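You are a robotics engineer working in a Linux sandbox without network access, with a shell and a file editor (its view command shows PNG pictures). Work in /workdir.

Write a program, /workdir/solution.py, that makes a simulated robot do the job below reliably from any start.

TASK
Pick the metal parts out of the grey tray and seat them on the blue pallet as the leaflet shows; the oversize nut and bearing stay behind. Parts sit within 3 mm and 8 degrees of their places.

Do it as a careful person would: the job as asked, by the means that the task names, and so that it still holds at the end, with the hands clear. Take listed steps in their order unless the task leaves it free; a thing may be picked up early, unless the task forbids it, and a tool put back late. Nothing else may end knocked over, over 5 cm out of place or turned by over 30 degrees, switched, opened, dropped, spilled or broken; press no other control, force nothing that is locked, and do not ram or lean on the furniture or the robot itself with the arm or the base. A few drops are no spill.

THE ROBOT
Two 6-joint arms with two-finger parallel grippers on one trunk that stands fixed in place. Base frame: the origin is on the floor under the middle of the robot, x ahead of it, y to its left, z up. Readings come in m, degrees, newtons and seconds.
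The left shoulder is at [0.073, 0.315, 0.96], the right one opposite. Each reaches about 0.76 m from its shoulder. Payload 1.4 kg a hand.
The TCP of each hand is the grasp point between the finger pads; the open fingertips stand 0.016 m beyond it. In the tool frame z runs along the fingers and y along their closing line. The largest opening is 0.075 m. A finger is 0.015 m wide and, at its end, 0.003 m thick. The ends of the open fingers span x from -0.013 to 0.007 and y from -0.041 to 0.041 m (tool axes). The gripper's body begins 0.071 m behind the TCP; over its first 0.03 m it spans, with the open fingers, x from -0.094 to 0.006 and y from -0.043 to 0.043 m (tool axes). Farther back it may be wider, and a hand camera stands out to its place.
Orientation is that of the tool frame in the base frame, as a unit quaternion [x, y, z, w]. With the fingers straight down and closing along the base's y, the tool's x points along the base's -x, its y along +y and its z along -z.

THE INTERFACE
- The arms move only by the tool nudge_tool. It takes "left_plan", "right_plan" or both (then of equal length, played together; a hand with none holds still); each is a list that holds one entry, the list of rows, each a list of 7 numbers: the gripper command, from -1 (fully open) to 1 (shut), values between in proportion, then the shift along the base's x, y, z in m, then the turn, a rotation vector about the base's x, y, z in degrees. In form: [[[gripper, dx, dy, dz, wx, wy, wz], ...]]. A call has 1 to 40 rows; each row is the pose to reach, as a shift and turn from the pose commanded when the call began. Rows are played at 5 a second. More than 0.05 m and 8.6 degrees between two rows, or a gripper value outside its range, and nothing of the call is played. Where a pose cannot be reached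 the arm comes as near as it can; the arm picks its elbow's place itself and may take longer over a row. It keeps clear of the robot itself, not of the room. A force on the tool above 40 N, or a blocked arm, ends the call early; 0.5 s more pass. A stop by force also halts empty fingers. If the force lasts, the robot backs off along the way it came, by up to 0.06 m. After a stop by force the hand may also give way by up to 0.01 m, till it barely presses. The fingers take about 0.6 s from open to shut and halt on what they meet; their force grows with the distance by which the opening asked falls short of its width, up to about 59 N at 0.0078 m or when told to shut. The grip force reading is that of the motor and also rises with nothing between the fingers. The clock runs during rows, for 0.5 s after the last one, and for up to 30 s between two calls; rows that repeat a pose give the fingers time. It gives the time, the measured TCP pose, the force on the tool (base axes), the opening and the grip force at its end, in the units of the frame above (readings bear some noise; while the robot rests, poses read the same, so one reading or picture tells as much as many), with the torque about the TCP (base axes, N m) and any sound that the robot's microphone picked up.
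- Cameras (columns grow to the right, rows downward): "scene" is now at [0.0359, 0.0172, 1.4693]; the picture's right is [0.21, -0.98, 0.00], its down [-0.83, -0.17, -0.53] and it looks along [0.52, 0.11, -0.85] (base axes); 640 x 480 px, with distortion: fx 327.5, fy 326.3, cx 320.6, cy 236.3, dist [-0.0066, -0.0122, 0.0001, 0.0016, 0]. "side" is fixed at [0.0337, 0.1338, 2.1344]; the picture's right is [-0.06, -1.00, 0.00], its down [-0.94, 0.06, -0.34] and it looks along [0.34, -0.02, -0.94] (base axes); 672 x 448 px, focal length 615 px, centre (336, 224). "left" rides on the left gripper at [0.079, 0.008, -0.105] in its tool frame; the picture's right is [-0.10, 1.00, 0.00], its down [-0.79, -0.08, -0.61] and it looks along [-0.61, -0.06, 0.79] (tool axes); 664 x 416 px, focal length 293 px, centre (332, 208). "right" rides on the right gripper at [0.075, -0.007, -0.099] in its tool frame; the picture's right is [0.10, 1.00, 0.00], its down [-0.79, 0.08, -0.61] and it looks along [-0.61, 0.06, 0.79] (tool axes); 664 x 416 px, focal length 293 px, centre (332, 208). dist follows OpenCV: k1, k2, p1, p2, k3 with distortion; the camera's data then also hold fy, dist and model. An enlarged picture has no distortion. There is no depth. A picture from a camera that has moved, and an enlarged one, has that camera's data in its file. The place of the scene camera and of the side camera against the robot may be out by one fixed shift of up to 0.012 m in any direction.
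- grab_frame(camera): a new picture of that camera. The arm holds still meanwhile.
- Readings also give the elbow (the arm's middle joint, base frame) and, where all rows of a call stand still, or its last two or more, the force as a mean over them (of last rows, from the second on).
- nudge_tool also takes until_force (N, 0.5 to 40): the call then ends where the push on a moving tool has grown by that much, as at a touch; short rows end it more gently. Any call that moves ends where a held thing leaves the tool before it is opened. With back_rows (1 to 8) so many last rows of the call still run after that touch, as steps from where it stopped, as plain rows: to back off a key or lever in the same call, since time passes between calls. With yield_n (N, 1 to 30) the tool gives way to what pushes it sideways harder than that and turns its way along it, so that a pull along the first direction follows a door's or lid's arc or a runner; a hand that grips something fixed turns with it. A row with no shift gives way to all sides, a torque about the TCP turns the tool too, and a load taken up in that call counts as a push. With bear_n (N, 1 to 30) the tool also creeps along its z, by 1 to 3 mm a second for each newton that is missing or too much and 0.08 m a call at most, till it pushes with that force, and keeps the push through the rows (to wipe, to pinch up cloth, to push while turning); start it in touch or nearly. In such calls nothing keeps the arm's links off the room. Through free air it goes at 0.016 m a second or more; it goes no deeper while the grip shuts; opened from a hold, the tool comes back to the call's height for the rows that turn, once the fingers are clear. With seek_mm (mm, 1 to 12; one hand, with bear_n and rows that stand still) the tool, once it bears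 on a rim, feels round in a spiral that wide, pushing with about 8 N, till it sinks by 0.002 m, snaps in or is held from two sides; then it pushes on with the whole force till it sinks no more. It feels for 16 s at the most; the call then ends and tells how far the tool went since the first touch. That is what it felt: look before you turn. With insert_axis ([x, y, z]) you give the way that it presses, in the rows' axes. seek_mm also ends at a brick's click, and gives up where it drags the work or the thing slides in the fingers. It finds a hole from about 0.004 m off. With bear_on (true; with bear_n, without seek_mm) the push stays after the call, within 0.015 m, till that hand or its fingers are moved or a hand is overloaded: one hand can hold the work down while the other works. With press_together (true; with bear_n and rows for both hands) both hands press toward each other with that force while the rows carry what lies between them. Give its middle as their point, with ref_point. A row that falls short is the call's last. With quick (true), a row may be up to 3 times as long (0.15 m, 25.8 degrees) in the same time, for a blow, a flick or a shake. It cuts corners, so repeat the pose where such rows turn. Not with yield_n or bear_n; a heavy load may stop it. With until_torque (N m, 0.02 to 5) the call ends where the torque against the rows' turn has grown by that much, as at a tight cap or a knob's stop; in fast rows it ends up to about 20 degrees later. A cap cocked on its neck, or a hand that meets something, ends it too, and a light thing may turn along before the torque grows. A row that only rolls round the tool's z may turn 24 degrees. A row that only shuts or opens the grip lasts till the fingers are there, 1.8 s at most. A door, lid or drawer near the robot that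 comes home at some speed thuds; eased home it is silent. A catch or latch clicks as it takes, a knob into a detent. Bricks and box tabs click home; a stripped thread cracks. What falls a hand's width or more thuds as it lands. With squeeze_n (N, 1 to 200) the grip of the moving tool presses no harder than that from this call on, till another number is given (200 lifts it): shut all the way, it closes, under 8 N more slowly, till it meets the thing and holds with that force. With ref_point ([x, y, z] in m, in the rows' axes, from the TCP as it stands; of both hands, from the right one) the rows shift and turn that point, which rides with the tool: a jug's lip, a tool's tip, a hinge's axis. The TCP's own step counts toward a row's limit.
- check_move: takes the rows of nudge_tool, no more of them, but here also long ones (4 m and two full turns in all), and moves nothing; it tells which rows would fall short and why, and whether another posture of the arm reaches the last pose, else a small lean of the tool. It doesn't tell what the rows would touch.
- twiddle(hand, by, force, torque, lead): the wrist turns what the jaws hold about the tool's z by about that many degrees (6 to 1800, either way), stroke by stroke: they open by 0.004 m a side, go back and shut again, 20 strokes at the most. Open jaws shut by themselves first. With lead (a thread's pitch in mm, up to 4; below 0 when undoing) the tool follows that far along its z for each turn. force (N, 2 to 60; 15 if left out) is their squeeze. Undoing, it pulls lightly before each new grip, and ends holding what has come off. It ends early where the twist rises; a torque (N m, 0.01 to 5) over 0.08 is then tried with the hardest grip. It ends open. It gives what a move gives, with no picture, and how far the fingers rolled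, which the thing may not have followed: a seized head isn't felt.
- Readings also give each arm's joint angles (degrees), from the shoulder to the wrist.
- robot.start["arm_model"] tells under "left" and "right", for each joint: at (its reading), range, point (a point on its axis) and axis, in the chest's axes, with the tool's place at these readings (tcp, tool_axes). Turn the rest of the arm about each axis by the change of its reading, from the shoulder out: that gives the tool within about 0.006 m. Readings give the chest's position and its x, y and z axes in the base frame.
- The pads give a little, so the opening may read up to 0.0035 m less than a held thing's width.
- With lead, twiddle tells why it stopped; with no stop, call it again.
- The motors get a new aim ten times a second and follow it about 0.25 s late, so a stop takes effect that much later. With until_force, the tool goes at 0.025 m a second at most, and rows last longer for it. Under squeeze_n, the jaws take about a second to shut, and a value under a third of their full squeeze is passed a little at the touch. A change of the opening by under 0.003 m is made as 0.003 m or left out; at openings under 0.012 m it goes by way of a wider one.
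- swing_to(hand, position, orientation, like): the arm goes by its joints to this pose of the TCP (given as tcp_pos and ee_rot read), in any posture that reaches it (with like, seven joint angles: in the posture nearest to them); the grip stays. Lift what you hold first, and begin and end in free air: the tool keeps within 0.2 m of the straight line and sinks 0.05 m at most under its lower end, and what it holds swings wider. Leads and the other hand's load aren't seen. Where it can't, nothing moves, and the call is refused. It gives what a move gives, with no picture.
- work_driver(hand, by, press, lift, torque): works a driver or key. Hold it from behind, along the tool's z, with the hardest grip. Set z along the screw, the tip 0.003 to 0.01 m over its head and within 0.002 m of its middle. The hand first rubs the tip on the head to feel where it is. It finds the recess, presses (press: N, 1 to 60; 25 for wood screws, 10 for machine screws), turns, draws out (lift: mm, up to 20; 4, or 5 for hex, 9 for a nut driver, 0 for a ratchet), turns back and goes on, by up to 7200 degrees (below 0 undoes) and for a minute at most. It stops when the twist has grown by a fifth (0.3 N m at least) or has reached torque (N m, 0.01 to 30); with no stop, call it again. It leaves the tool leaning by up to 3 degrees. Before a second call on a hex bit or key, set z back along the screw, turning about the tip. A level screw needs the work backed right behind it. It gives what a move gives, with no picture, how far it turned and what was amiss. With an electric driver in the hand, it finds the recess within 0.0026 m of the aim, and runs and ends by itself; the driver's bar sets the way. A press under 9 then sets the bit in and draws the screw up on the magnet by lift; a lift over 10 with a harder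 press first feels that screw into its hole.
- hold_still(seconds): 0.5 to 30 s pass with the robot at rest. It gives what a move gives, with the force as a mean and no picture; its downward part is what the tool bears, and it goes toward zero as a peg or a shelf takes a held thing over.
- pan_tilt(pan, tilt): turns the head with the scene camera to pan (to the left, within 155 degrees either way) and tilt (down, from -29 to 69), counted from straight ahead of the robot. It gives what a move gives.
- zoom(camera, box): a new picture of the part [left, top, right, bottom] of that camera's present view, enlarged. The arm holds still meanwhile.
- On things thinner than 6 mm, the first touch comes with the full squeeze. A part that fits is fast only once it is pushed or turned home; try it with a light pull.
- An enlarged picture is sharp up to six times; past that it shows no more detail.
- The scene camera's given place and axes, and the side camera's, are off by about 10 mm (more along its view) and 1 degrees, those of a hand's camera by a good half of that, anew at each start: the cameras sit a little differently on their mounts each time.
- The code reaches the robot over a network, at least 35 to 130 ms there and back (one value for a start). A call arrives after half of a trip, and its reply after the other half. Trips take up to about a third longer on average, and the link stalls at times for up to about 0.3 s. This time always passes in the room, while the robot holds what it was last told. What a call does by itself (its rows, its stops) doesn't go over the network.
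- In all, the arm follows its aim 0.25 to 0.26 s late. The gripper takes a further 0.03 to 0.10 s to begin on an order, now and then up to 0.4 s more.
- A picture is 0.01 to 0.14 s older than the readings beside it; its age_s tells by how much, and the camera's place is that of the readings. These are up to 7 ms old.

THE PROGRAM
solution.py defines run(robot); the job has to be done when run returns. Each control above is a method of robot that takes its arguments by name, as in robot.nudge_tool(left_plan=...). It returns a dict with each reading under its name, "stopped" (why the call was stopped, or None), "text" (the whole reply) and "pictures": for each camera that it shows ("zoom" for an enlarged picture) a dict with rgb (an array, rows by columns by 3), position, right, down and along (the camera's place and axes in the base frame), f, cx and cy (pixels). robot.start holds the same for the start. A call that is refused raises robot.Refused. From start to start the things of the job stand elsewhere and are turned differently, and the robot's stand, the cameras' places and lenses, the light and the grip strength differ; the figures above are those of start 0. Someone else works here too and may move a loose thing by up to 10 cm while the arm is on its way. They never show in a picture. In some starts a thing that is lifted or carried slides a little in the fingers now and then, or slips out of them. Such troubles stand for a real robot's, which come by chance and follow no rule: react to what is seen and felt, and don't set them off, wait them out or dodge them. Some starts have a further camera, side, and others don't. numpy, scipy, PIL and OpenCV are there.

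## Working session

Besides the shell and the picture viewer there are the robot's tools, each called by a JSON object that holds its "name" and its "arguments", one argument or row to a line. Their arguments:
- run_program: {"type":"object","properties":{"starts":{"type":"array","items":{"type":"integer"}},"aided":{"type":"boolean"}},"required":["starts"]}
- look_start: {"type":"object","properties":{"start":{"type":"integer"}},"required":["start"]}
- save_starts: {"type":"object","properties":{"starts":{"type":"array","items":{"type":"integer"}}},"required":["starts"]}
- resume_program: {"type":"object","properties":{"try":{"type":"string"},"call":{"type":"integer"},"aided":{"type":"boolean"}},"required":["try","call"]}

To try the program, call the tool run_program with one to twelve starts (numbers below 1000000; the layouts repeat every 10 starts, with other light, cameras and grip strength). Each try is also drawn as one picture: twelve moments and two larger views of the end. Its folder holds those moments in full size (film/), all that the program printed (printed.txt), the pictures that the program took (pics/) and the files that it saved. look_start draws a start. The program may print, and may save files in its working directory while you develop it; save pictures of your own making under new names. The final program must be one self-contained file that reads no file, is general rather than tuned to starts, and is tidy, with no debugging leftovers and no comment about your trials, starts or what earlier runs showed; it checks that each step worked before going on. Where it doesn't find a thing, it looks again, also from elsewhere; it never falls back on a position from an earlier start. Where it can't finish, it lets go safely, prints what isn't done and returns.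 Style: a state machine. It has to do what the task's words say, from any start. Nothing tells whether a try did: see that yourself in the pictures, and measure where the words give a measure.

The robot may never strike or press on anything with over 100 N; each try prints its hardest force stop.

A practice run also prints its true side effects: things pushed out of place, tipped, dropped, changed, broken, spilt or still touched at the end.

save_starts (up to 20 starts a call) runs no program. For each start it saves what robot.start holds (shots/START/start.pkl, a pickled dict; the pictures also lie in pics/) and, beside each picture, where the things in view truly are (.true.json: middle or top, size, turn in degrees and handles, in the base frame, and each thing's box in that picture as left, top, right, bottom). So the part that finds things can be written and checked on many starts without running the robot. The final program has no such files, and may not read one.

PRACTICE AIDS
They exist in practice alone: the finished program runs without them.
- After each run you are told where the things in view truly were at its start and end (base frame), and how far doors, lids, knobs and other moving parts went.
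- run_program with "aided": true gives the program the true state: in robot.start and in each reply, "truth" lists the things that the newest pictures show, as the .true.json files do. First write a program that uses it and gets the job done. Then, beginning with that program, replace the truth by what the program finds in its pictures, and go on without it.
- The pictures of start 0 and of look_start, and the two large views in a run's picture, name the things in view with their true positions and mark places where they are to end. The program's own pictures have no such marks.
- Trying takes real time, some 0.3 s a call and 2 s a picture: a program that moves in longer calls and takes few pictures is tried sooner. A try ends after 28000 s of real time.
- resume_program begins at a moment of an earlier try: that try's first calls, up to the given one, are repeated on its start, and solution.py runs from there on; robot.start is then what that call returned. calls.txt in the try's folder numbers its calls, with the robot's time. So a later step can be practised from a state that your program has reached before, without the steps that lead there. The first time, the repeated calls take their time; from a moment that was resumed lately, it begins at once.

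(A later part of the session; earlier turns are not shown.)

{"name": "run_program", "arguments": {
  "starts": [194,195,196,197,198,199,200,205],
  "aided": true
}}

```text
start 194: the program ran to its end; ended at 1484 s after 804 calls; force stops 0; side effects: none; picture: runs/057_start194/film.png
truly, at the start (base frame, m): kit pallet middle [0.517, -0.282, 0.761], turned 170.0 degrees; cap screw middle [0.533, 0.283, 0.812], turned 4.0 degrees; cap screw middle [0.513, 0.058, 0.812], turned -18.0 degrees; bronze bush middle [0.609, 0.29, 0.817], turned -94.0 degrees; bronze bush middle [0.523, 0.132, 0.817], turned -94.0 degrees; shaft collar middle [0.588, 0.031, 0.811], turned 106.0 degrees; shaft collar middle [0.456, 0.173, 0.811], turned -19.0 degrees; toothed pulley middle [0.522, 0.204, 0.817], turned -94.0 degrees; ball bearing middle [0.455, 0.239, 0.811], turned -94.0 degrees; steel nut middle [0.603, 0.16, 0.811], turned -80.0 degrees; steel nut middle [0.453, 0.303, 0.811], turned -53.0 degrees; parallel key middle [0.598, 0.221, 0.81], turned -32.0 degrees; parallel key middle [0.443, 0.049, 0.81], turned 10.0 degrees; oversize nut middle [0.438, 0.116, 0.813], turned -74.0 degrees; oversize bearing middle [0.585, 0.097, 0.811], turned -94.0 degrees; grey picking tray middle [0.518, 0.168, 0.799], turned -4.0 degrees
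truly, at the end (base frame, m): kit pallet middle [0.538, -0.372, 0.761], turned 172.0 degrees; cap screw middle [0.625, -0.439, 0.775], turned 18.0 degrees; cap screw middle [0.57, -0.431, 0.775], turned 39.0 degrees; bronze bush middle [0.439, -0.412, 0.777], turned -143.0 degrees; bronze bush middle [0.5, -0.421, 0.777], turned -174.0 degrees; shaft collar middle [0.578, -0.378, 0.772], turned -28.0 degrees; shaft collar middle [0.633, -0.386, 0.772], turned -134.0 degrees; toothed pulley middle [0.512, -0.368, 0.778], turned -166.0 degrees; ball bearing middle [0.447, -0.361, 0.767], turned 173.0 degrees; steel nut middle [0.592, -0.326, 0.766], turned -8.0 degrees; steel nut middle [0.643, -0.333, 0.766], turned 172.0 degrees; parallel key middle [0.459, -0.306, 0.767], turned -9.0 degrees; parallel key middle [0.529, -0.316, 0.767], turned -9.0 degrees
All twelve parts are seated.
real 1388 cpu 165

start 195: the program ran to its end; ended at 1508 s after 914 calls; force stops 0; side effects: none; picture: runs/057_start195/film.png
truly, at the start (base frame, m): kit pallet middle [0.419, -0.241, 0.761], turned -160.0 degrees; cap screw middle [0.374, 0.344, 0.812], turned 10.0 degrees; cap screw middle [0.375, 0.118, 0.812], turned -13.0 degrees; bronze bush middle [0.448, 0.359, 0.817], turned -89.0 degrees; bronze bush middle [0.378, 0.193, 0.817], turned -89.0 degrees; shaft collar middle [0.452, 0.099, 0.811], turned 111.0 degrees; shaft collar middle [0.307, 0.228, 0.811], turned -14.0 degrees; toothed pulley middle [0.37, 0.265, 0.817], turned -89.0 degrees; ball bearing middle [0.3, 0.294, 0.811], turned -89.0 degrees; steel nut middle [0.455, 0.229, 0.811], turned -75.0 degrees; steel nut middle [0.292, 0.357, 0.811], turned -48.0 degrees;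 parallel key middle [0.444, 0.289, 0.81], turned -27.0 degrees; parallel key middle [0.306, 0.104, 0.81], turned 15.0 degrees; oversize nut middle [0.295, 0.169, 0.813], turned -69.0 degrees; grey picking tray middle [0.369, 0.229, 0.799], turned 1.0 degrees; oversize bearing middle [0.443, 0.165, 0.811], turned -89.0 degrees
truly, at the end (base frame, m): kit pallet middle [0.419, -0.241, 0.761], turned -160.0 degrees; cap screw middle [0.58, -0.237, 0.748], turned -24.0 degrees; cap screw middle [0.529, -0.258, 0.775], turned 69.0 degrees; bronze bush middle [0.351, -0.323, 0.777], turned -92.0 degrees; bronze bush middle [0.411, -0.302, 0.777], turned -146.0 degrees; shaft collar middle [0.51, -0.207, 0.772], turned 16.0 degrees; shaft collar middle [0.457, -0.227, 0.772], turned -95.0 degrees; toothed pulley middle [0.395, -0.25, 0.778], turned -91.0 degrees; ball bearing middle [0.334, -0.275, 0.767], turned 118.0 degrees; steel nut middle [0.493, -0.155, 0.766], turned 20.0 degrees; steel nut middle [0.444, -0.174, 0.766], turned -100.0 degrees; parallel key middle [0.318, -0.22, 0.767], turned 21.0 degrees; parallel key middle [0.383, -0.196, 0.767], turned 21.0 degrees; grey picking tray middle [0.369, 0.229, 0.799], turned 1.0 degrees; oversize nut middle [0.295, 0.17, 0.813], turned -69.0 degrees
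Not seated: screw.
real 1355 cpu 229

start 196: the program ran to its end; ended at 1267 s after 671 calls; force stops 0; side effects: none; picture: runs/057_start196/film.png
truly, at the start (base frame, m): kit pallet middle [0.506, -0.187, 0.761], turned -23.0 degrees; cap screw middle [0.479, 0.346, 0.812], turned 15.0 degrees; cap screw middle [0.502, 0.122, 0.812], turned -8.0 degrees; bronze bush middle [0.553, 0.368, 0.817], turned -83.0 degrees; bronze bush middle [0.499, 0.196, 0.817], turned -83.0 degrees; shaft collar middle [0.581, 0.11, 0.811], turned 117.0 degrees; shaft collar middle [0.425, 0.224, 0.811], turned -8.0 degrees; toothed pulley middle [0.484, 0.267, 0.817], turned -83.0 degrees; ball bearing middle [0.411, 0.289, 0.811], turned -83.0 degrees; steel nut middle [0.572, 0.239, 0.811], turned -69.0 degrees; steel nut middle [0.397, 0.352, 0.811], turned -42.0 degrees; parallel key middle [0.555, 0.298, 0.81], turned -21.0 degrees; parallel key middle [0.435, 0.1, 0.81], turned 21.0 degrees; oversize nut middle [0.418, 0.165, 0.813], turned -63.0 degrees; grey picking tray middle [0.486, 0.231, 0.799], turned 7.0 degrees; oversize bearing middle [0.566, 0.174, 0.811], turned -83.0 degrees
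truly, at the end (base frame, m): kit pallet middle [0.506, -0.187, 0.761], turned -23.0 degrees; cap screw middle [0.49, -0.121, 0.775], turned 109.0 degrees; cap screw middle [0.439, -0.1, 0.775], turned 79.0 degrees; bronze bush middle [0.612, -0.173, 0.777], turned -144.0 degrees; bronze bush middle [0.555, -0.149, 0.777], turned 6.0 degrees; shaft collar middle [0.418, -0.149, 0.772], turned 122.0 degrees; shaft collar middle [0.469, -0.171, 0.772], turned 167.0 degrees; toothed pulley middle [0.531, -0.198, 0.778], turned -45.0 degrees; ball bearing middle [0.592, -0.221, 0.767], turned -102.0 degrees; steel nut middle [0.395, -0.199, 0.766], turned -144.0 degrees; steel nut middle [0.443, -0.219, 0.766], turned -143.0 degrees; parallel key middle [0.566, -0.271, 0.767], turned -23.0 degrees; parallel key middle [0.503, -0.244, 0.767], turned 157.0 degrees
All twelve parts are seated.
real 1087 cpu 148

start 197: the program ran to its end; ended at 1342 s after 816 calls; force stops 0; side effects: none; picture: runs/057_start197/film.png
truly, at the start (base frame, m): kit pallet middle [0.433, -0.335, 0.761], turned -11.0 degrees; cap screw middle [0.47, 0.166, 0.812], turned 6.0 degrees; cap screw middle [0.458, -0.06, 0.812], turned -16.0 degrees; bronze bush middle [0.546, 0.176, 0.817], turned -92.0 degrees; bronze bush middle [0.466, 0.015, 0.817], turned -92.0 degrees; shaft collar middle [0.535, -0.084, 0.811], turned 108.0 degrees; shaft collar middle [0.397, 0.053, 0.811], turned -17.0 degrees; toothed pulley middle [0.462, 0.087, 0.817], turned -92.0 degrees; ball bearing middle [0.393, 0.119, 0.811], turned -92.0 degrees; steel nut middle [0.545, 0.046, 0.811], turned -78.0 degrees; steel nut middle [0.39, 0.183, 0.811], turned -51.0 degrees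; parallel key middle [0.537, 0.106, 0.81], turned -30.0 degrees; parallel key middle [0.389, -0.071, 0.81], turned 12.0 degrees; oversize nut middle [0.381, -0.004, 0.813], turned -72.0 degrees; oversize bearing middle [0.529, -0.017, 0.811], turned -92.0 degrees; grey picking tray middle [0.459, 0.051, 0.799], turned -2.0 degrees
truly, at the end (base frame, m): kit pallet middle [0.433, -0.335, 0.761], turned -11.0 degrees; cap screw middle [0.404, -0.274, 0.775], turned -105.0 degrees; cap screw middle [0.349, -0.263, 0.775], turned -52.0 degrees; bronze bush middle [0.533, -0.299, 0.777], turned -158.0 degrees; bronze bush middle [0.472, -0.287, 0.777], turned -12.0 degrees; shaft collar middle [0.393, -0.327, 0.772], turned -30.0 degrees; shaft collar middle [0.338, -0.316, 0.772], turned -2.0 degrees; toothed pulley middle [0.458, -0.339, 0.778], turned 46.0 degrees; ball bearing middle [0.523, -0.351, 0.767], turned -22.0 degrees; steel nut middle [0.326, -0.369, 0.766], turned 169.0 degrees; steel nut middle [0.377, -0.378, 0.766], turned 169.0 degrees; parallel key middle [0.508, -0.405, 0.767], turned -11.0 degrees; parallel key middle [0.44, -0.391, 0.767], turned -11.0 degrees
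All twelve parts are seated.
real 1295 cpu 227

start 198: the program ran to its end; ended at 1209 s after 682 calls; force stops 0; side effects: none; picture: runs/057_start198/film.png
truly, at the start (base frame, m): kit pallet middle [0.459, -0.278, 0.761], turned 152.0 degrees; cap screw middle [0.448, 0.31, 0.812], turned 9.0 degrees; cap screw middle [0.447, 0.084, 0.812], turned -14.0 degrees; bronze bush middle [0.523, 0.324, 0.817], turned -89.0 degrees; bronze bush middle [0.451, 0.159, 0.817], turned -89.0 degrees; shaft collar middle [0.524, 0.064, 0.811], turned 111.0 degrees; shaft collar middle [0.381, 0.195, 0.811], turned -14.0 degrees; toothed pulley middle [0.444, 0.231, 0.817], turned -89.0 degrees; ball bearing middle [0.374, 0.26, 0.811], turned -89.0 degrees; steel nut middle [0.529, 0.194, 0.811], turned -75.0 degrees; steel nut middle [0.367, 0.324, 0.811], turned -48.0 degrees; parallel key middle [0.518, 0.254, 0.81], turned -27.0 degrees; parallel key middle [0.378, 0.071, 0.81], turned 15.0 degrees; oversize nut middle [0.367, 0.136, 0.813], turned -69.0 degrees; grey picking tray middle [0.443, 0.195, 0.799], turned 1.0 degrees; oversize bearing middle [0.515, 0.13, 0.811], turned -89.0 degrees
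truly, at the end (base frame, m): kit pallet middle [0.459, -0.278, 0.761], turned 152.0 degrees; cap screw middle [0.519, -0.371, 0.775], turned -43.0 degrees; cap screw middle [0.469, -0.344, 0.775], turned 65.0 degrees; bronze bush middle [0.352, -0.283, 0.777], turned -17.0 degrees; bronze bush middle [0.408, -0.312, 0.777], turned -135.0 degrees; shaft collar middle [0.494, -0.297, 0.772], turned -118.0 degrees; shaft collar middle [0.544, -0.323, 0.772], turned -34.0 degrees; toothed pulley middle [0.436, -0.267, 0.778], turned -75.0 degrees; ball bearing middle [0.376, -0.237, 0.767], turned 3.0 degrees; steel nut middle [0.525, -0.252, 0.766], turned -88.0 degrees; steel nut middle [0.571, -0.277, 0.766], turned 32.0 degrees; parallel key middle [0.407, -0.19, 0.767], turned -28.0 degrees; parallel key middle [0.468, -0.222, 0.767], turned -28.0 degrees; oversize nut middle [0.367, 0.136, 0.813], turned -69.0 degrees; grey picking tray middle [0.443, 0.195, 0.799], turned 1.0 degrees
All twelve parts are seated.
real 1085 cpu 146

start 199: the program ran to its end; ended at 1025 s after 593 calls; force stops 0; side effects: none; picture: runs/057_start199/film.png
truly, at the start (base frame, m): kit pallet middle [0.432, -0.32, 0.761], turned 145.0 degrees; cap screw middle [0.43, 0.218, 0.812], turned 6.0 degrees; cap screw middle [0.417, -0.008, 0.812], turned -17.0 degrees; bronze bush middle [0.505, 0.228, 0.817], turned -92.0 degrees; bronze bush middle [0.425, 0.067, 0.817], turned -92.0 degrees; shaft collar middle [0.493, -0.032, 0.811], turned 108.0 degrees; shaft collar middle [0.357, 0.106, 0.811], turned -17.0 degrees; toothed pulley middle [0.422, 0.139, 0.817], turned -92.0 degrees; ball bearing middle [0.353, 0.172, 0.811], turned -92.0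 degrees; steel nut middle [0.504, 0.098, 0.811], turned -78.0 degrees; steel nut middle [0.35, 0.236, 0.811], turned -51.0 degrees; parallel key middle [0.497, 0.158, 0.81], turned -30.0 degrees; parallel key middle [0.348, -0.018, 0.81], turned 12.0 degrees; oversize nut middle [0.34, 0.048, 0.813], turned -72.0 degrees; oversize bearing middle [0.488, 0.034, 0.811], turned -92.0 degrees; grey picking tray middle [0.418, 0.103, 0.799], turned -2.0 degrees
truly, at the end (base frame, m): kit pallet middle [0.432, -0.32, 0.761], turned 145.0 degrees; cap screw middle [0.434, -0.387, 0.775], turned 97.0 degrees; cap screw middle [0.48, -0.419, 0.775], turned -32.0 degrees; bronze bush middle [0.325, -0.312, 0.777], turned -28.0 degrees; bronze bush middle [0.376, -0.347, 0.777], turned -44.0 degrees; shaft collar middle [0.464, -0.343, 0.772], turned -14.0 degrees; shaft collar middle [0.51, -0.375, 0.772], turned -41.0 degrees; toothed pulley middle [0.41, -0.305, 0.778], turned -19.0 degrees; ball bearing middle [0.355, -0.269, 0.767], turned -100.0 degrees; steel nut middle [0.543, -0.331, 0.766], turned -95.0 degrees; steel nut middle [0.501, -0.301, 0.766], turned -95.0 degrees; parallel key middle [0.39, -0.226, 0.767], turned -36.0 degrees; parallel key middle [0.448, -0.265, 0.767], turned 145.0 degrees
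All twelve parts are seated.
real 901 cpu 131

start 200: the program ran to its end; ended at 1302 s after 731 calls; force stops 0; side effects: none; picture: runs/057_start200/film.png
truly, at the start (base frame, m): kit pallet middle [0.513, -0.117, 0.761], turned -43.0 degrees; cap screw middle [0.521, 0.417, 0.812], turned 16.0 degrees; cap screw middle [0.548, 0.193, 0.812], turned -7.0 degrees; bronze bush middle [0.594, 0.44, 0.817], turned -82.0 degrees; bronze bush middle [0.543, 0.267, 0.817], turned -82.0 degrees; shaft collar middle [0.627, 0.182, 0.811], turned 118.0 degrees; shaft collar middle [0.469, 0.294, 0.811], turned -7.0 degrees; toothed pulley middle [0.527, 0.338, 0.817], turned -82.0 degrees; ball bearing middle [0.454, 0.358, 0.811], turned -82.0 degrees; steel nut middle [0.615, 0.312, 0.811], turned -68.0 degrees; steel nut middle [0.439, 0.421, 0.811], turned -41.0 degrees; parallel key middle [0.597, 0.37, 0.81], turned -20.0 degrees; parallel key middle [0.481, 0.17, 0.81], turned 22.0 degrees; oversize nut middle [0.462, 0.234, 0.813], turned -62.0 degrees; grey picking tray middle [0.53, 0.302, 0.799], turned 8.0 degrees
truly, at the end (base frame, m): kit pallet middle [0.513, -0.117, 0.761], turned -43.0 degrees; cap screw middle [0.521, -0.05, 0.775], turned 141.0 degrees; cap screw middle [0.48, -0.012, 0.775], turned -24.0 degrees; bronze bush middle [0.617, -0.141, 0.777], turned -156.0 degrees; bronze bush middle [0.572, -0.098, 0.777], turned -168.0 degrees; shaft collar middle [0.484, -0.089, 0.772], turned 92.0 degrees; shaft collar middle [0.443, -0.051, 0.772], turned 145.0 degrees; toothed pulley middle [0.531, -0.135, 0.778], turned -127.0 degrees; ball bearing middle [0.581, -0.178, 0.767], turned 16.0 degrees;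 steel nut middle [0.442, -0.125, 0.766], turned -103.0 degrees; steel nut middle [0.405, -0.089, 0.766], turned -43.0 degrees; parallel key middle [0.54, -0.216, 0.767], turned 138.0 degrees; parallel key middle [0.489, -0.169, 0.767], turned -43.0 degrees; oversize nut middle [0.462, 0.234, 0.813], turned -62.0 degrees; grey picking tray middle [0.53, 0.302, 0.799], turned 8.0 degrees
All twelve parts are seated.
real 1128 cpu 153

start 205: the program ran to its end; ended at 1428 s after 813 calls; force stops 0; side effects: none; picture: runs/057_start205/film.png
truly, at the start (base frame, m): kit pallet middle [0.419, -0.241, 0.761], turned -160.0 degrees; cap screw middle [0.374, 0.344, 0.812], turned 10.0 degrees; cap screw middle [0.375, 0.118, 0.812], turned -13.0 degrees; bronze bush middle [0.448, 0.359, 0.817], turned -89.0 degrees; bronze bush middle [0.378, 0.193, 0.817], turned -89.0 degrees; shaft collar middle [0.452, 0.099, 0.811], turned 111.0 degrees; shaft collar middle [0.307, 0.228, 0.811], turned -14.0 degrees; toothed pulley middle [0.37, 0.265, 0.817], turned -89.0 degrees; ball bearing middle [0.3, 0.294, 0.811], turned -89.0 degrees; steel nut middle [0.455, 0.229, 0.811], turned -75.0 degrees; steel nut middle [0.292, 0.357, 0.811], turned -48.0 degrees; parallel key middle [0.444, 0.289, 0.81], turned -27.0 degrees; parallel key middle [0.306, 0.104, 0.81], turned 15.0 degrees; oversize nut middle [0.295, 0.169, 0.813], turned -69.0 degrees; grey picking tray middle [0.369, 0.229, 0.799], turned 1.0 degrees; oversize bearing middle [0.443, 0.165, 0.811], turned -89.0 degrees
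truly, at the end (base frame, m): kit pallet middle [0.419, -0.241, 0.761], turned -160.0 degrees; cap screw middle [0.528, -0.258, 0.775], turned 17.0 degrees; cap screw middle [0.476, -0.277, 0.775], turned -21.0 degrees; bronze bush middle [0.352, -0.323, 0.777], turned -129.0 degrees; bronze bush middle [0.411, -0.302, 0.777], turned -145.0 degrees; shaft collar middle [0.457, -0.226, 0.772], turned 138.0 degrees; shaft collar middle [0.51, -0.207, 0.772], turned -84.0 degrees; toothed pulley middle [0.395, -0.25, 0.778], turned 58.0 degrees; ball bearing middle [0.334, -0.275, 0.767], turned -89.0 degrees; steel nut middle [0.493, -0.156, 0.766], turned 21.0 degrees; steel nut middle [0.444, -0.173, 0.766], turned 20.0 degrees; parallel key middle [0.318, -0.221, 0.767], turned -160.0 degrees; parallel key middle [0.384, -0.196, 0.767], turned -160.0 degrees; grey picking tray middle [0.369, 0.229, 0.799], turned 1.0 degrees; oversize nut middle [0.295, 0.17, 0.813], turned -69.0 degrees
All twelve parts are seated.
real 1415 cpu 249
```

```bash
cd /workdir/dev; for s in 194 195 196 197 198 199 200 205; do echo "== $s: $(grep -E 'DROP|by pallet|search|swept (table|pallet) \(|NONE|DRAG' ../runs/057_start$s/log.txt | tr -s ' ' | cut -c1-56 | tr '\n' ';')" | cut -c1-900; done; python lg.py 057_start195 | cut -c1-450 | sed -n 3,14p
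```

```text
== 194: 381 DROP collar edge [-33.6 -91.4 0. ];720 DROP key edge [133.4 -66.5 0. ];
== 195: 100 DROP screw edge [-136.5 76. -0. ];112 swept table ('screw', 86) 0.1 [ 581.5 -225. 761.9];112 search;127 swept table ('screw', 180) 0.03 [680.6 15.5 761.9];142 by pallet [-167. 103.8 -0. ] [36.9 79.5];191 search;219 swept table ('screw', 86) 0.06 [ 582.7 -218.5 761.9];222 by pallet [-167.3 103.4 -0. ] [37.3 80.4];222 by pallet [-149.2 45.3 -0. ] [26.6 48.1];222 screw 1 NONE;222 DRAG None False;225 search;257 by pallet [-167.3 103.4 -0. ] [37.2 80.4];257 by pallet [-149.2 44.9 -0. ] [26.9 47.2];257 screw 1 NONE;257 DRAG None False;260 search;291 by pallet [-167.2 103.3 -0. ] [37.1 80.4];291 by pallet [-149.4 45.6 -0. ] [26.9 47.5];291 screw 1 NONE;291 DRAG None False;294 search;299 swept table ('screw', 86) 0.11 [175.7 333.5 761.9];312 swept table ('screw', 86) 0.14 [ 169.3 -216.6 761.9];327 swept table ('screw', 86) 0.01 [ 579.3 -232.1 761.9];330 by pallet [-167.2 103.4 -0. ] 
== 196: 110 DROP screw edge [-52.8 91.9 0. ];587 DROP key edge [ 91.2 -89.7 0. ];
== 197: 100 DROP screw edge [-110.4 94.2 0. ];199 screw 1 NONE;199 DRAG [ 6.8 -34.3 0. ] R0.8 a92 t20 j6=62 w0 @0.23,-0;211 swept table ('screw', 86) 0.54 [ 232.5 -398.4 750.9];215 swept table ('screw', 86) 0.53 [ 229.7 -397.9 750.9];219 swept table ('screw', 86) 0.53 [ 229.6 -397.8 750.9];223 swept table ('screw', 86) 0.54 [ 230.5 -398.1 750.9];227 swept table ('screw', 86) 0.54 [ 229.9 -398. 750.9];231 swept table ('screw', 86) 0.53 [ 232.3 -398.4 750.9];235 swept table ('screw', 86) 0.52 [ 229.3 -397.8 750.9];239 swept table ('screw', 86) 0.53 [ 229. -397.8 750.9];243 swept table ('screw', 86) 0.51 [ 230. -397.9 750.9];247 swept table ('screw', 86) 0.52 [ 229.3 -397.8 750.9];251 swept table ('screw', 86) 0.53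 [ 230.1 -398. 750.9];255 swept table ('screw', 86) 0.53 [ 229.2 -397.6 750.9];400 DROP pulley edge [ 43.2 -90. -0. ];415 swept table ('pulley', 180) 0.71 [ 436.5 -487.9 750.;496 
== 198: 104 DROP screw edge [-81.6 94.1 0. ];516 DROP nut edge [ 33.6 -93.5 0. ];567 DROP key edge [120. -92.9 0. ];618 DROP key edge [110.4 -90.8 0. ];631 swept table ('key', 90) 0.73 [ 399.7 -137.7 751.4];
== 199: 459 DROP key edge [-14.4 -94.9 0. ];471 swept table ('key', 90) 0.67 [ 531.9 -215.9 752.2];554 DROP key edge [133.5 -38. 0. ];
== 200: 98 DROP screw edge [-91.2 88.8 -0. ];155 DROP screw edge [-14.4 94.3 0. ];167 screw 1 NONE;167 DRAG [-11.7 58.8 0. ] R31.4 a-89 t24 j6=62 w0 @0.58,;370 DROP collar edge [-24. 91.5 0. ];600 DROP key edge [ -4.8 -93.3 -0. ];669 DROP key edge [136.5 -47.5 -0. ];688 NONE;
== 205: 235 DROP bush edge [62.4 86.8 0. ];269 DROP collar edge [-130.3 -28.5 0. ];305 DROP collar edge [14.4 90.5 0. ];374 DROP pulley edge [81.6 89.4 0. ];390 swept table ('pulley', 180) 0.69 [ 400.3 -418.6 747.;412 swept table ('pulley', 90) 0.51 [ 246.4 -479.1 747.1;620 DROP nut edge [-52.8 -91.5 0. ];723 DROP key edge [ 62.4 -90.1 0. ];
68 screw L6.6 a90 t3 j-57 @0.35,0.37,0.82 P.85 T.82 . g16.6 > L6.5 a90 t3 j63 @0.26,-0.08,0.76 P.98 d-0 
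90 screw R3.5 a54 t-31 j18 @0.26,-0.09,0.76 P.83 T.81 . g16.6 > R2.6 a54 t55 j-2 seat |DROP screw edge [-136.5 76. -0. ]| |lose| |LOST screw 0.0 [ 554.7 -269.2 839.2]| |sits screw 0.08 1.12 0.91 2.36 4.1| |sits screw 0.04 0.27 0.93 5.12 4.15| |swept table ('screw', 86) 0.1 [ 581.5 -225. 761.9]| |sits screw 0.08 1.12 0.91 2.36 4.1| |sits screw 0.10 1.37 0.92 1.02 1.71| |search| P.91 P.86 P.92 |swept table ('screw', 180) 0.03 [680.6 15.5 761.9]| |s
142 screw L10.8 a-90 t-3 j-87 @0.35,0.09,0.82 P.84 T.56 . g16.6 > L9.5 a-90 t-3 j80 @0.38,-0.09,0.76 P.93 d0 |sits screw 0.10 1.22 0.92 1.85 4.05| |sits screw 0.10 1.33 0.93 0.98 2.1| 
166 screw R5.9 a-54 t31 j-2 @0.38,-0.09,0.76 P.89 T.81 . g16.5 > R4.4 a-54 t-55 j77 seat H.84 P.82 H.85 P.82 . i-1 |sits screw 0.11 1.3 0.93 0.88 2.2| |search| P.90 P.89 P.89 |swept table None 0.0 [646.8 43.5 761.9]| P.86 P.95 |swept table ('screw', 86) 0.06 [ 582.7 -218.5 761.9]| |swept table None 0.0 [ 634.7 -241.1 761.9]| |swept table None 0.0 [ 620.4 -336. 761.9]| |swept table None 0.0 [ 618.6 -129.8 761.9]| |by pallet [-167.3 103.4 -0. ] [37
222 screw 1 NONE |make_room| |drag| |DRAG None False| |sits screw 0.10 1.3 0.93 1.04 1.88| |search| P.89 |swept table None 0.0 [653.4 62.2 761.9]| P.86 P.87 |swept table None 0.0 [652.6 57. 761.9]| P.85 P.92 |swept table None 0.0 [639.6 -95.3 761.9]| |swept table None 0.0 [ 638.9 -342.2 761.9]| |by pallet [-167.3 103.4 -0. ] [37.2 80.4]| |by pallet [-149.2 44.9 -0. ] [26.9 47.2]| 
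257 screw 1 NONE |make_room| |drag| |DRAG None False| |sits screw 0.10 1.28 0.93 0.95 1.95| |search| P.89 P.87 P.91 |swept table None 0.0 [657.9 40.2 761.9]| |swept table None 0.0 [632.5 -55.9 761.9]| P.84 |swept table None 0.0 [674.8 66.6 761.9]| P.93 |swept table None 0.0 [ 629.3 -330.8 761.9]| |swept table None 0.0 [ 581.2 -222.9 761.9]| |by pallet [-167.2 103.3 -0. ] [37.1 80.4]| |by pallet [-149.4 45.6 -0. ] [26.9 47.5]| 
291 screw 1 NONE |make_room| |drag| |DRAG None False| |sits screw 0.10 1.27 0.93 0.9 1.93| |search| P.88 |swept table ('screw', 86) 0.11 [175.7 333.5 761.9]| |swept table None 0.0 [ 275.5 -144.7 761.9]| P.87 P.89 |swept table ('screw', 86) 0.14 [ 169.3 -216.6 761.9]| |swept table None 0.0 [671.4 27. 761.9]| |swept table None 0.0 [ 619.5 -121. 761.9]| P.87 |swept table None 0.0 [641.8 219. 761.9]| P.92 |swept table ('screw', 86) 0.01 [ 579.3 -232.
330 screw 1 NONE |make_room| |drag| |DRAG None False| |swept table None 0.0 [ 581.5 -225. 761.9]| |sits screw 0.10 1.26 0.93 0.9 2.0| |search| P.90 |swept table None 0.0 [633.4 158.1 761.9]| |swept table None 0.0 [ 193.6 -111.4 761.9]| P.87 P.89 P.89 |swept table None 0.0 [669.1 93.3 761.9]| P.93 |swept table ('screw', 86) 0.21 [ 582.4 -222.6 761.9]| |swept table None 0.0 [ 627.7 -339.7 761.9]| 
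368 screw 1 NONE |make_room| |drag| |DRAG None False| |swept table None 0.0 [ 581.5 -225. 761.9]| |sits screw 0.10 1.23 0.93 1.07 1.89| 
372 bush R1.8 a32 t32 j6 @0.37,0.19,0.82 P.86 T.92 . g20.6 > R0.9 a32 t31 j8 seat H.87 P.93 H.89 P.90 ..... i-0 |sits screw 0.11 1.28 0.93 0.98 1.82| 
402 bush L3.3 a0 t0 j-98 @0.44,0.36,0.82 P.84 T.90 . g20.6 > L3.0 a0 t0 j1 @0.29,-0.10,0.75 P.99 P.99 d-2 |sits screw 0.10 1.25 0.93 0.97 1.92| 
424 bush R0.0 a0 t0 j5 @0.29,-0.10,0.75 P.91 T.76 . g20.7 > R0.0 a0 t0 j2 seat H.73 P.91 H.83 P.95 . i-0 |sits screw 0.08 1.07 0.93 1.17 1.58| 
```

```bash
cd /workdir/dev; ls; cat final.sh; cat build.sh; wc -l *.py | tail -40
```

```text
__pycache__
arm.py
base.py
build.sh
c133.py
c133b.py
cal2.py
cal3.py
calls.py
cand_039.py
cand_054.py
cmds.py
devlib.py
ed.py
exp1.py
exp2.py
exp3.py
exp4.py
exp5.py
exp6.py
exp7.py
final.py
final.sh
find.py
good_029.py
good_046.py
good_054.py
job.py
judge.py
kin.py
kin0.py
kincal.py
lg.py
lg.sh
lint.py
load.py
meas.py
mkscene.py
mont.py
moved.py
odd.sh
old
old10
old11
old12
old2
old3
old4
old5
old6
old7
old8
old9
palcal.pkl
palcal.py
pallet.py
partcal.py
pics.py
plan.py
reach1.py
reach2.py
reach3.py
reach4.py
rec.py
rp.py
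shapes.py
st1.py
st2.py
t1.py
t10.py
t11.py
t12.py
t13.py
t14.py
t15.py
t16.py
t17.py
t18.py
t19.py
t2.py
t20.py
t21.py
t22.py
t23.py
t24.py
t25.py
t26.py
t27.py
t28.py
t29.py
t3.py
t30.py
t31.py
t32.py
t33.py
t34.py
t35.py
t36.py
t37.py
t38.py
t39.py
t4.py
t40.py
t41.py
t42.py
t43.py
t44.py
t45.py
t46.py
t47.py
t48.py
t49.py
t5.py
t50.py
t51.py
t52.py
t53.py
t54.py
t55.py
t56.py
t57.py
t58.py
t59.py
t6.py
t60.py
t61.py
t62.py
t63.py
t64.py
t65.py
t66.py
t67.py
t7.py
t70.py
t71.py
t72.py
t73.py
t74.py
t75.py
t76.py
t77.py
t78.py
t79.py
t8.py
t80.py
t81.py
t82.py
t83.py
t84.py
t85.py
t86.py
t87.py
t88.py
t89.py
t9.py
t_kin.py
vis.py
wall1.py
#!/bin/bash
cd /workdir/dev; cat kin.py vis.py shapes.py pallet.py arm.py find.py plan.py job.py | grep -v '^ *if DEBUG' > final.py; python -m py_compile final.py && python lint.py final.py && [ "$1" = install ] && cp final.py ../solution.py; wc -l final.py
#!/bin/bash
cd /workdir/dev; cat kin.py vis.py shapes.py pallet.py arm.py find.py plan.py ${1:-job.py} rec.py > ../solution.py; python -m py_compile ../solution.py && wc -l ../solution.py
    10 t56.py
    17 t57.py
    24 t58.py
    18 t59.py
    16 t6.py
     6 t60.py
    14 t61.py
    22 t62.py
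    15 t63.py
     6 t64.py
     9 t65.py
    20 t66.py
    40 t67.py
    40 t7.py
    12 t70.py
    17 t71.py
    31 t72.py
    10 t73.py
    22 t74.py
    12 t75.py
    25 t76.py
    22 t77.py
    17 t78.py
     7 t79.py
    21 t8.py
    27 t80.py
    10 t81.py
     9 t82.py
    27 t83.py
    15 t84.py
    17 t85.py
    14 t86.py
    10 t87.py
    19 t88.py
    16 t89.py
    17 t9.py
     6 t_kin.py
   301 vis.py
    32 wall1.py
 18438 total
```

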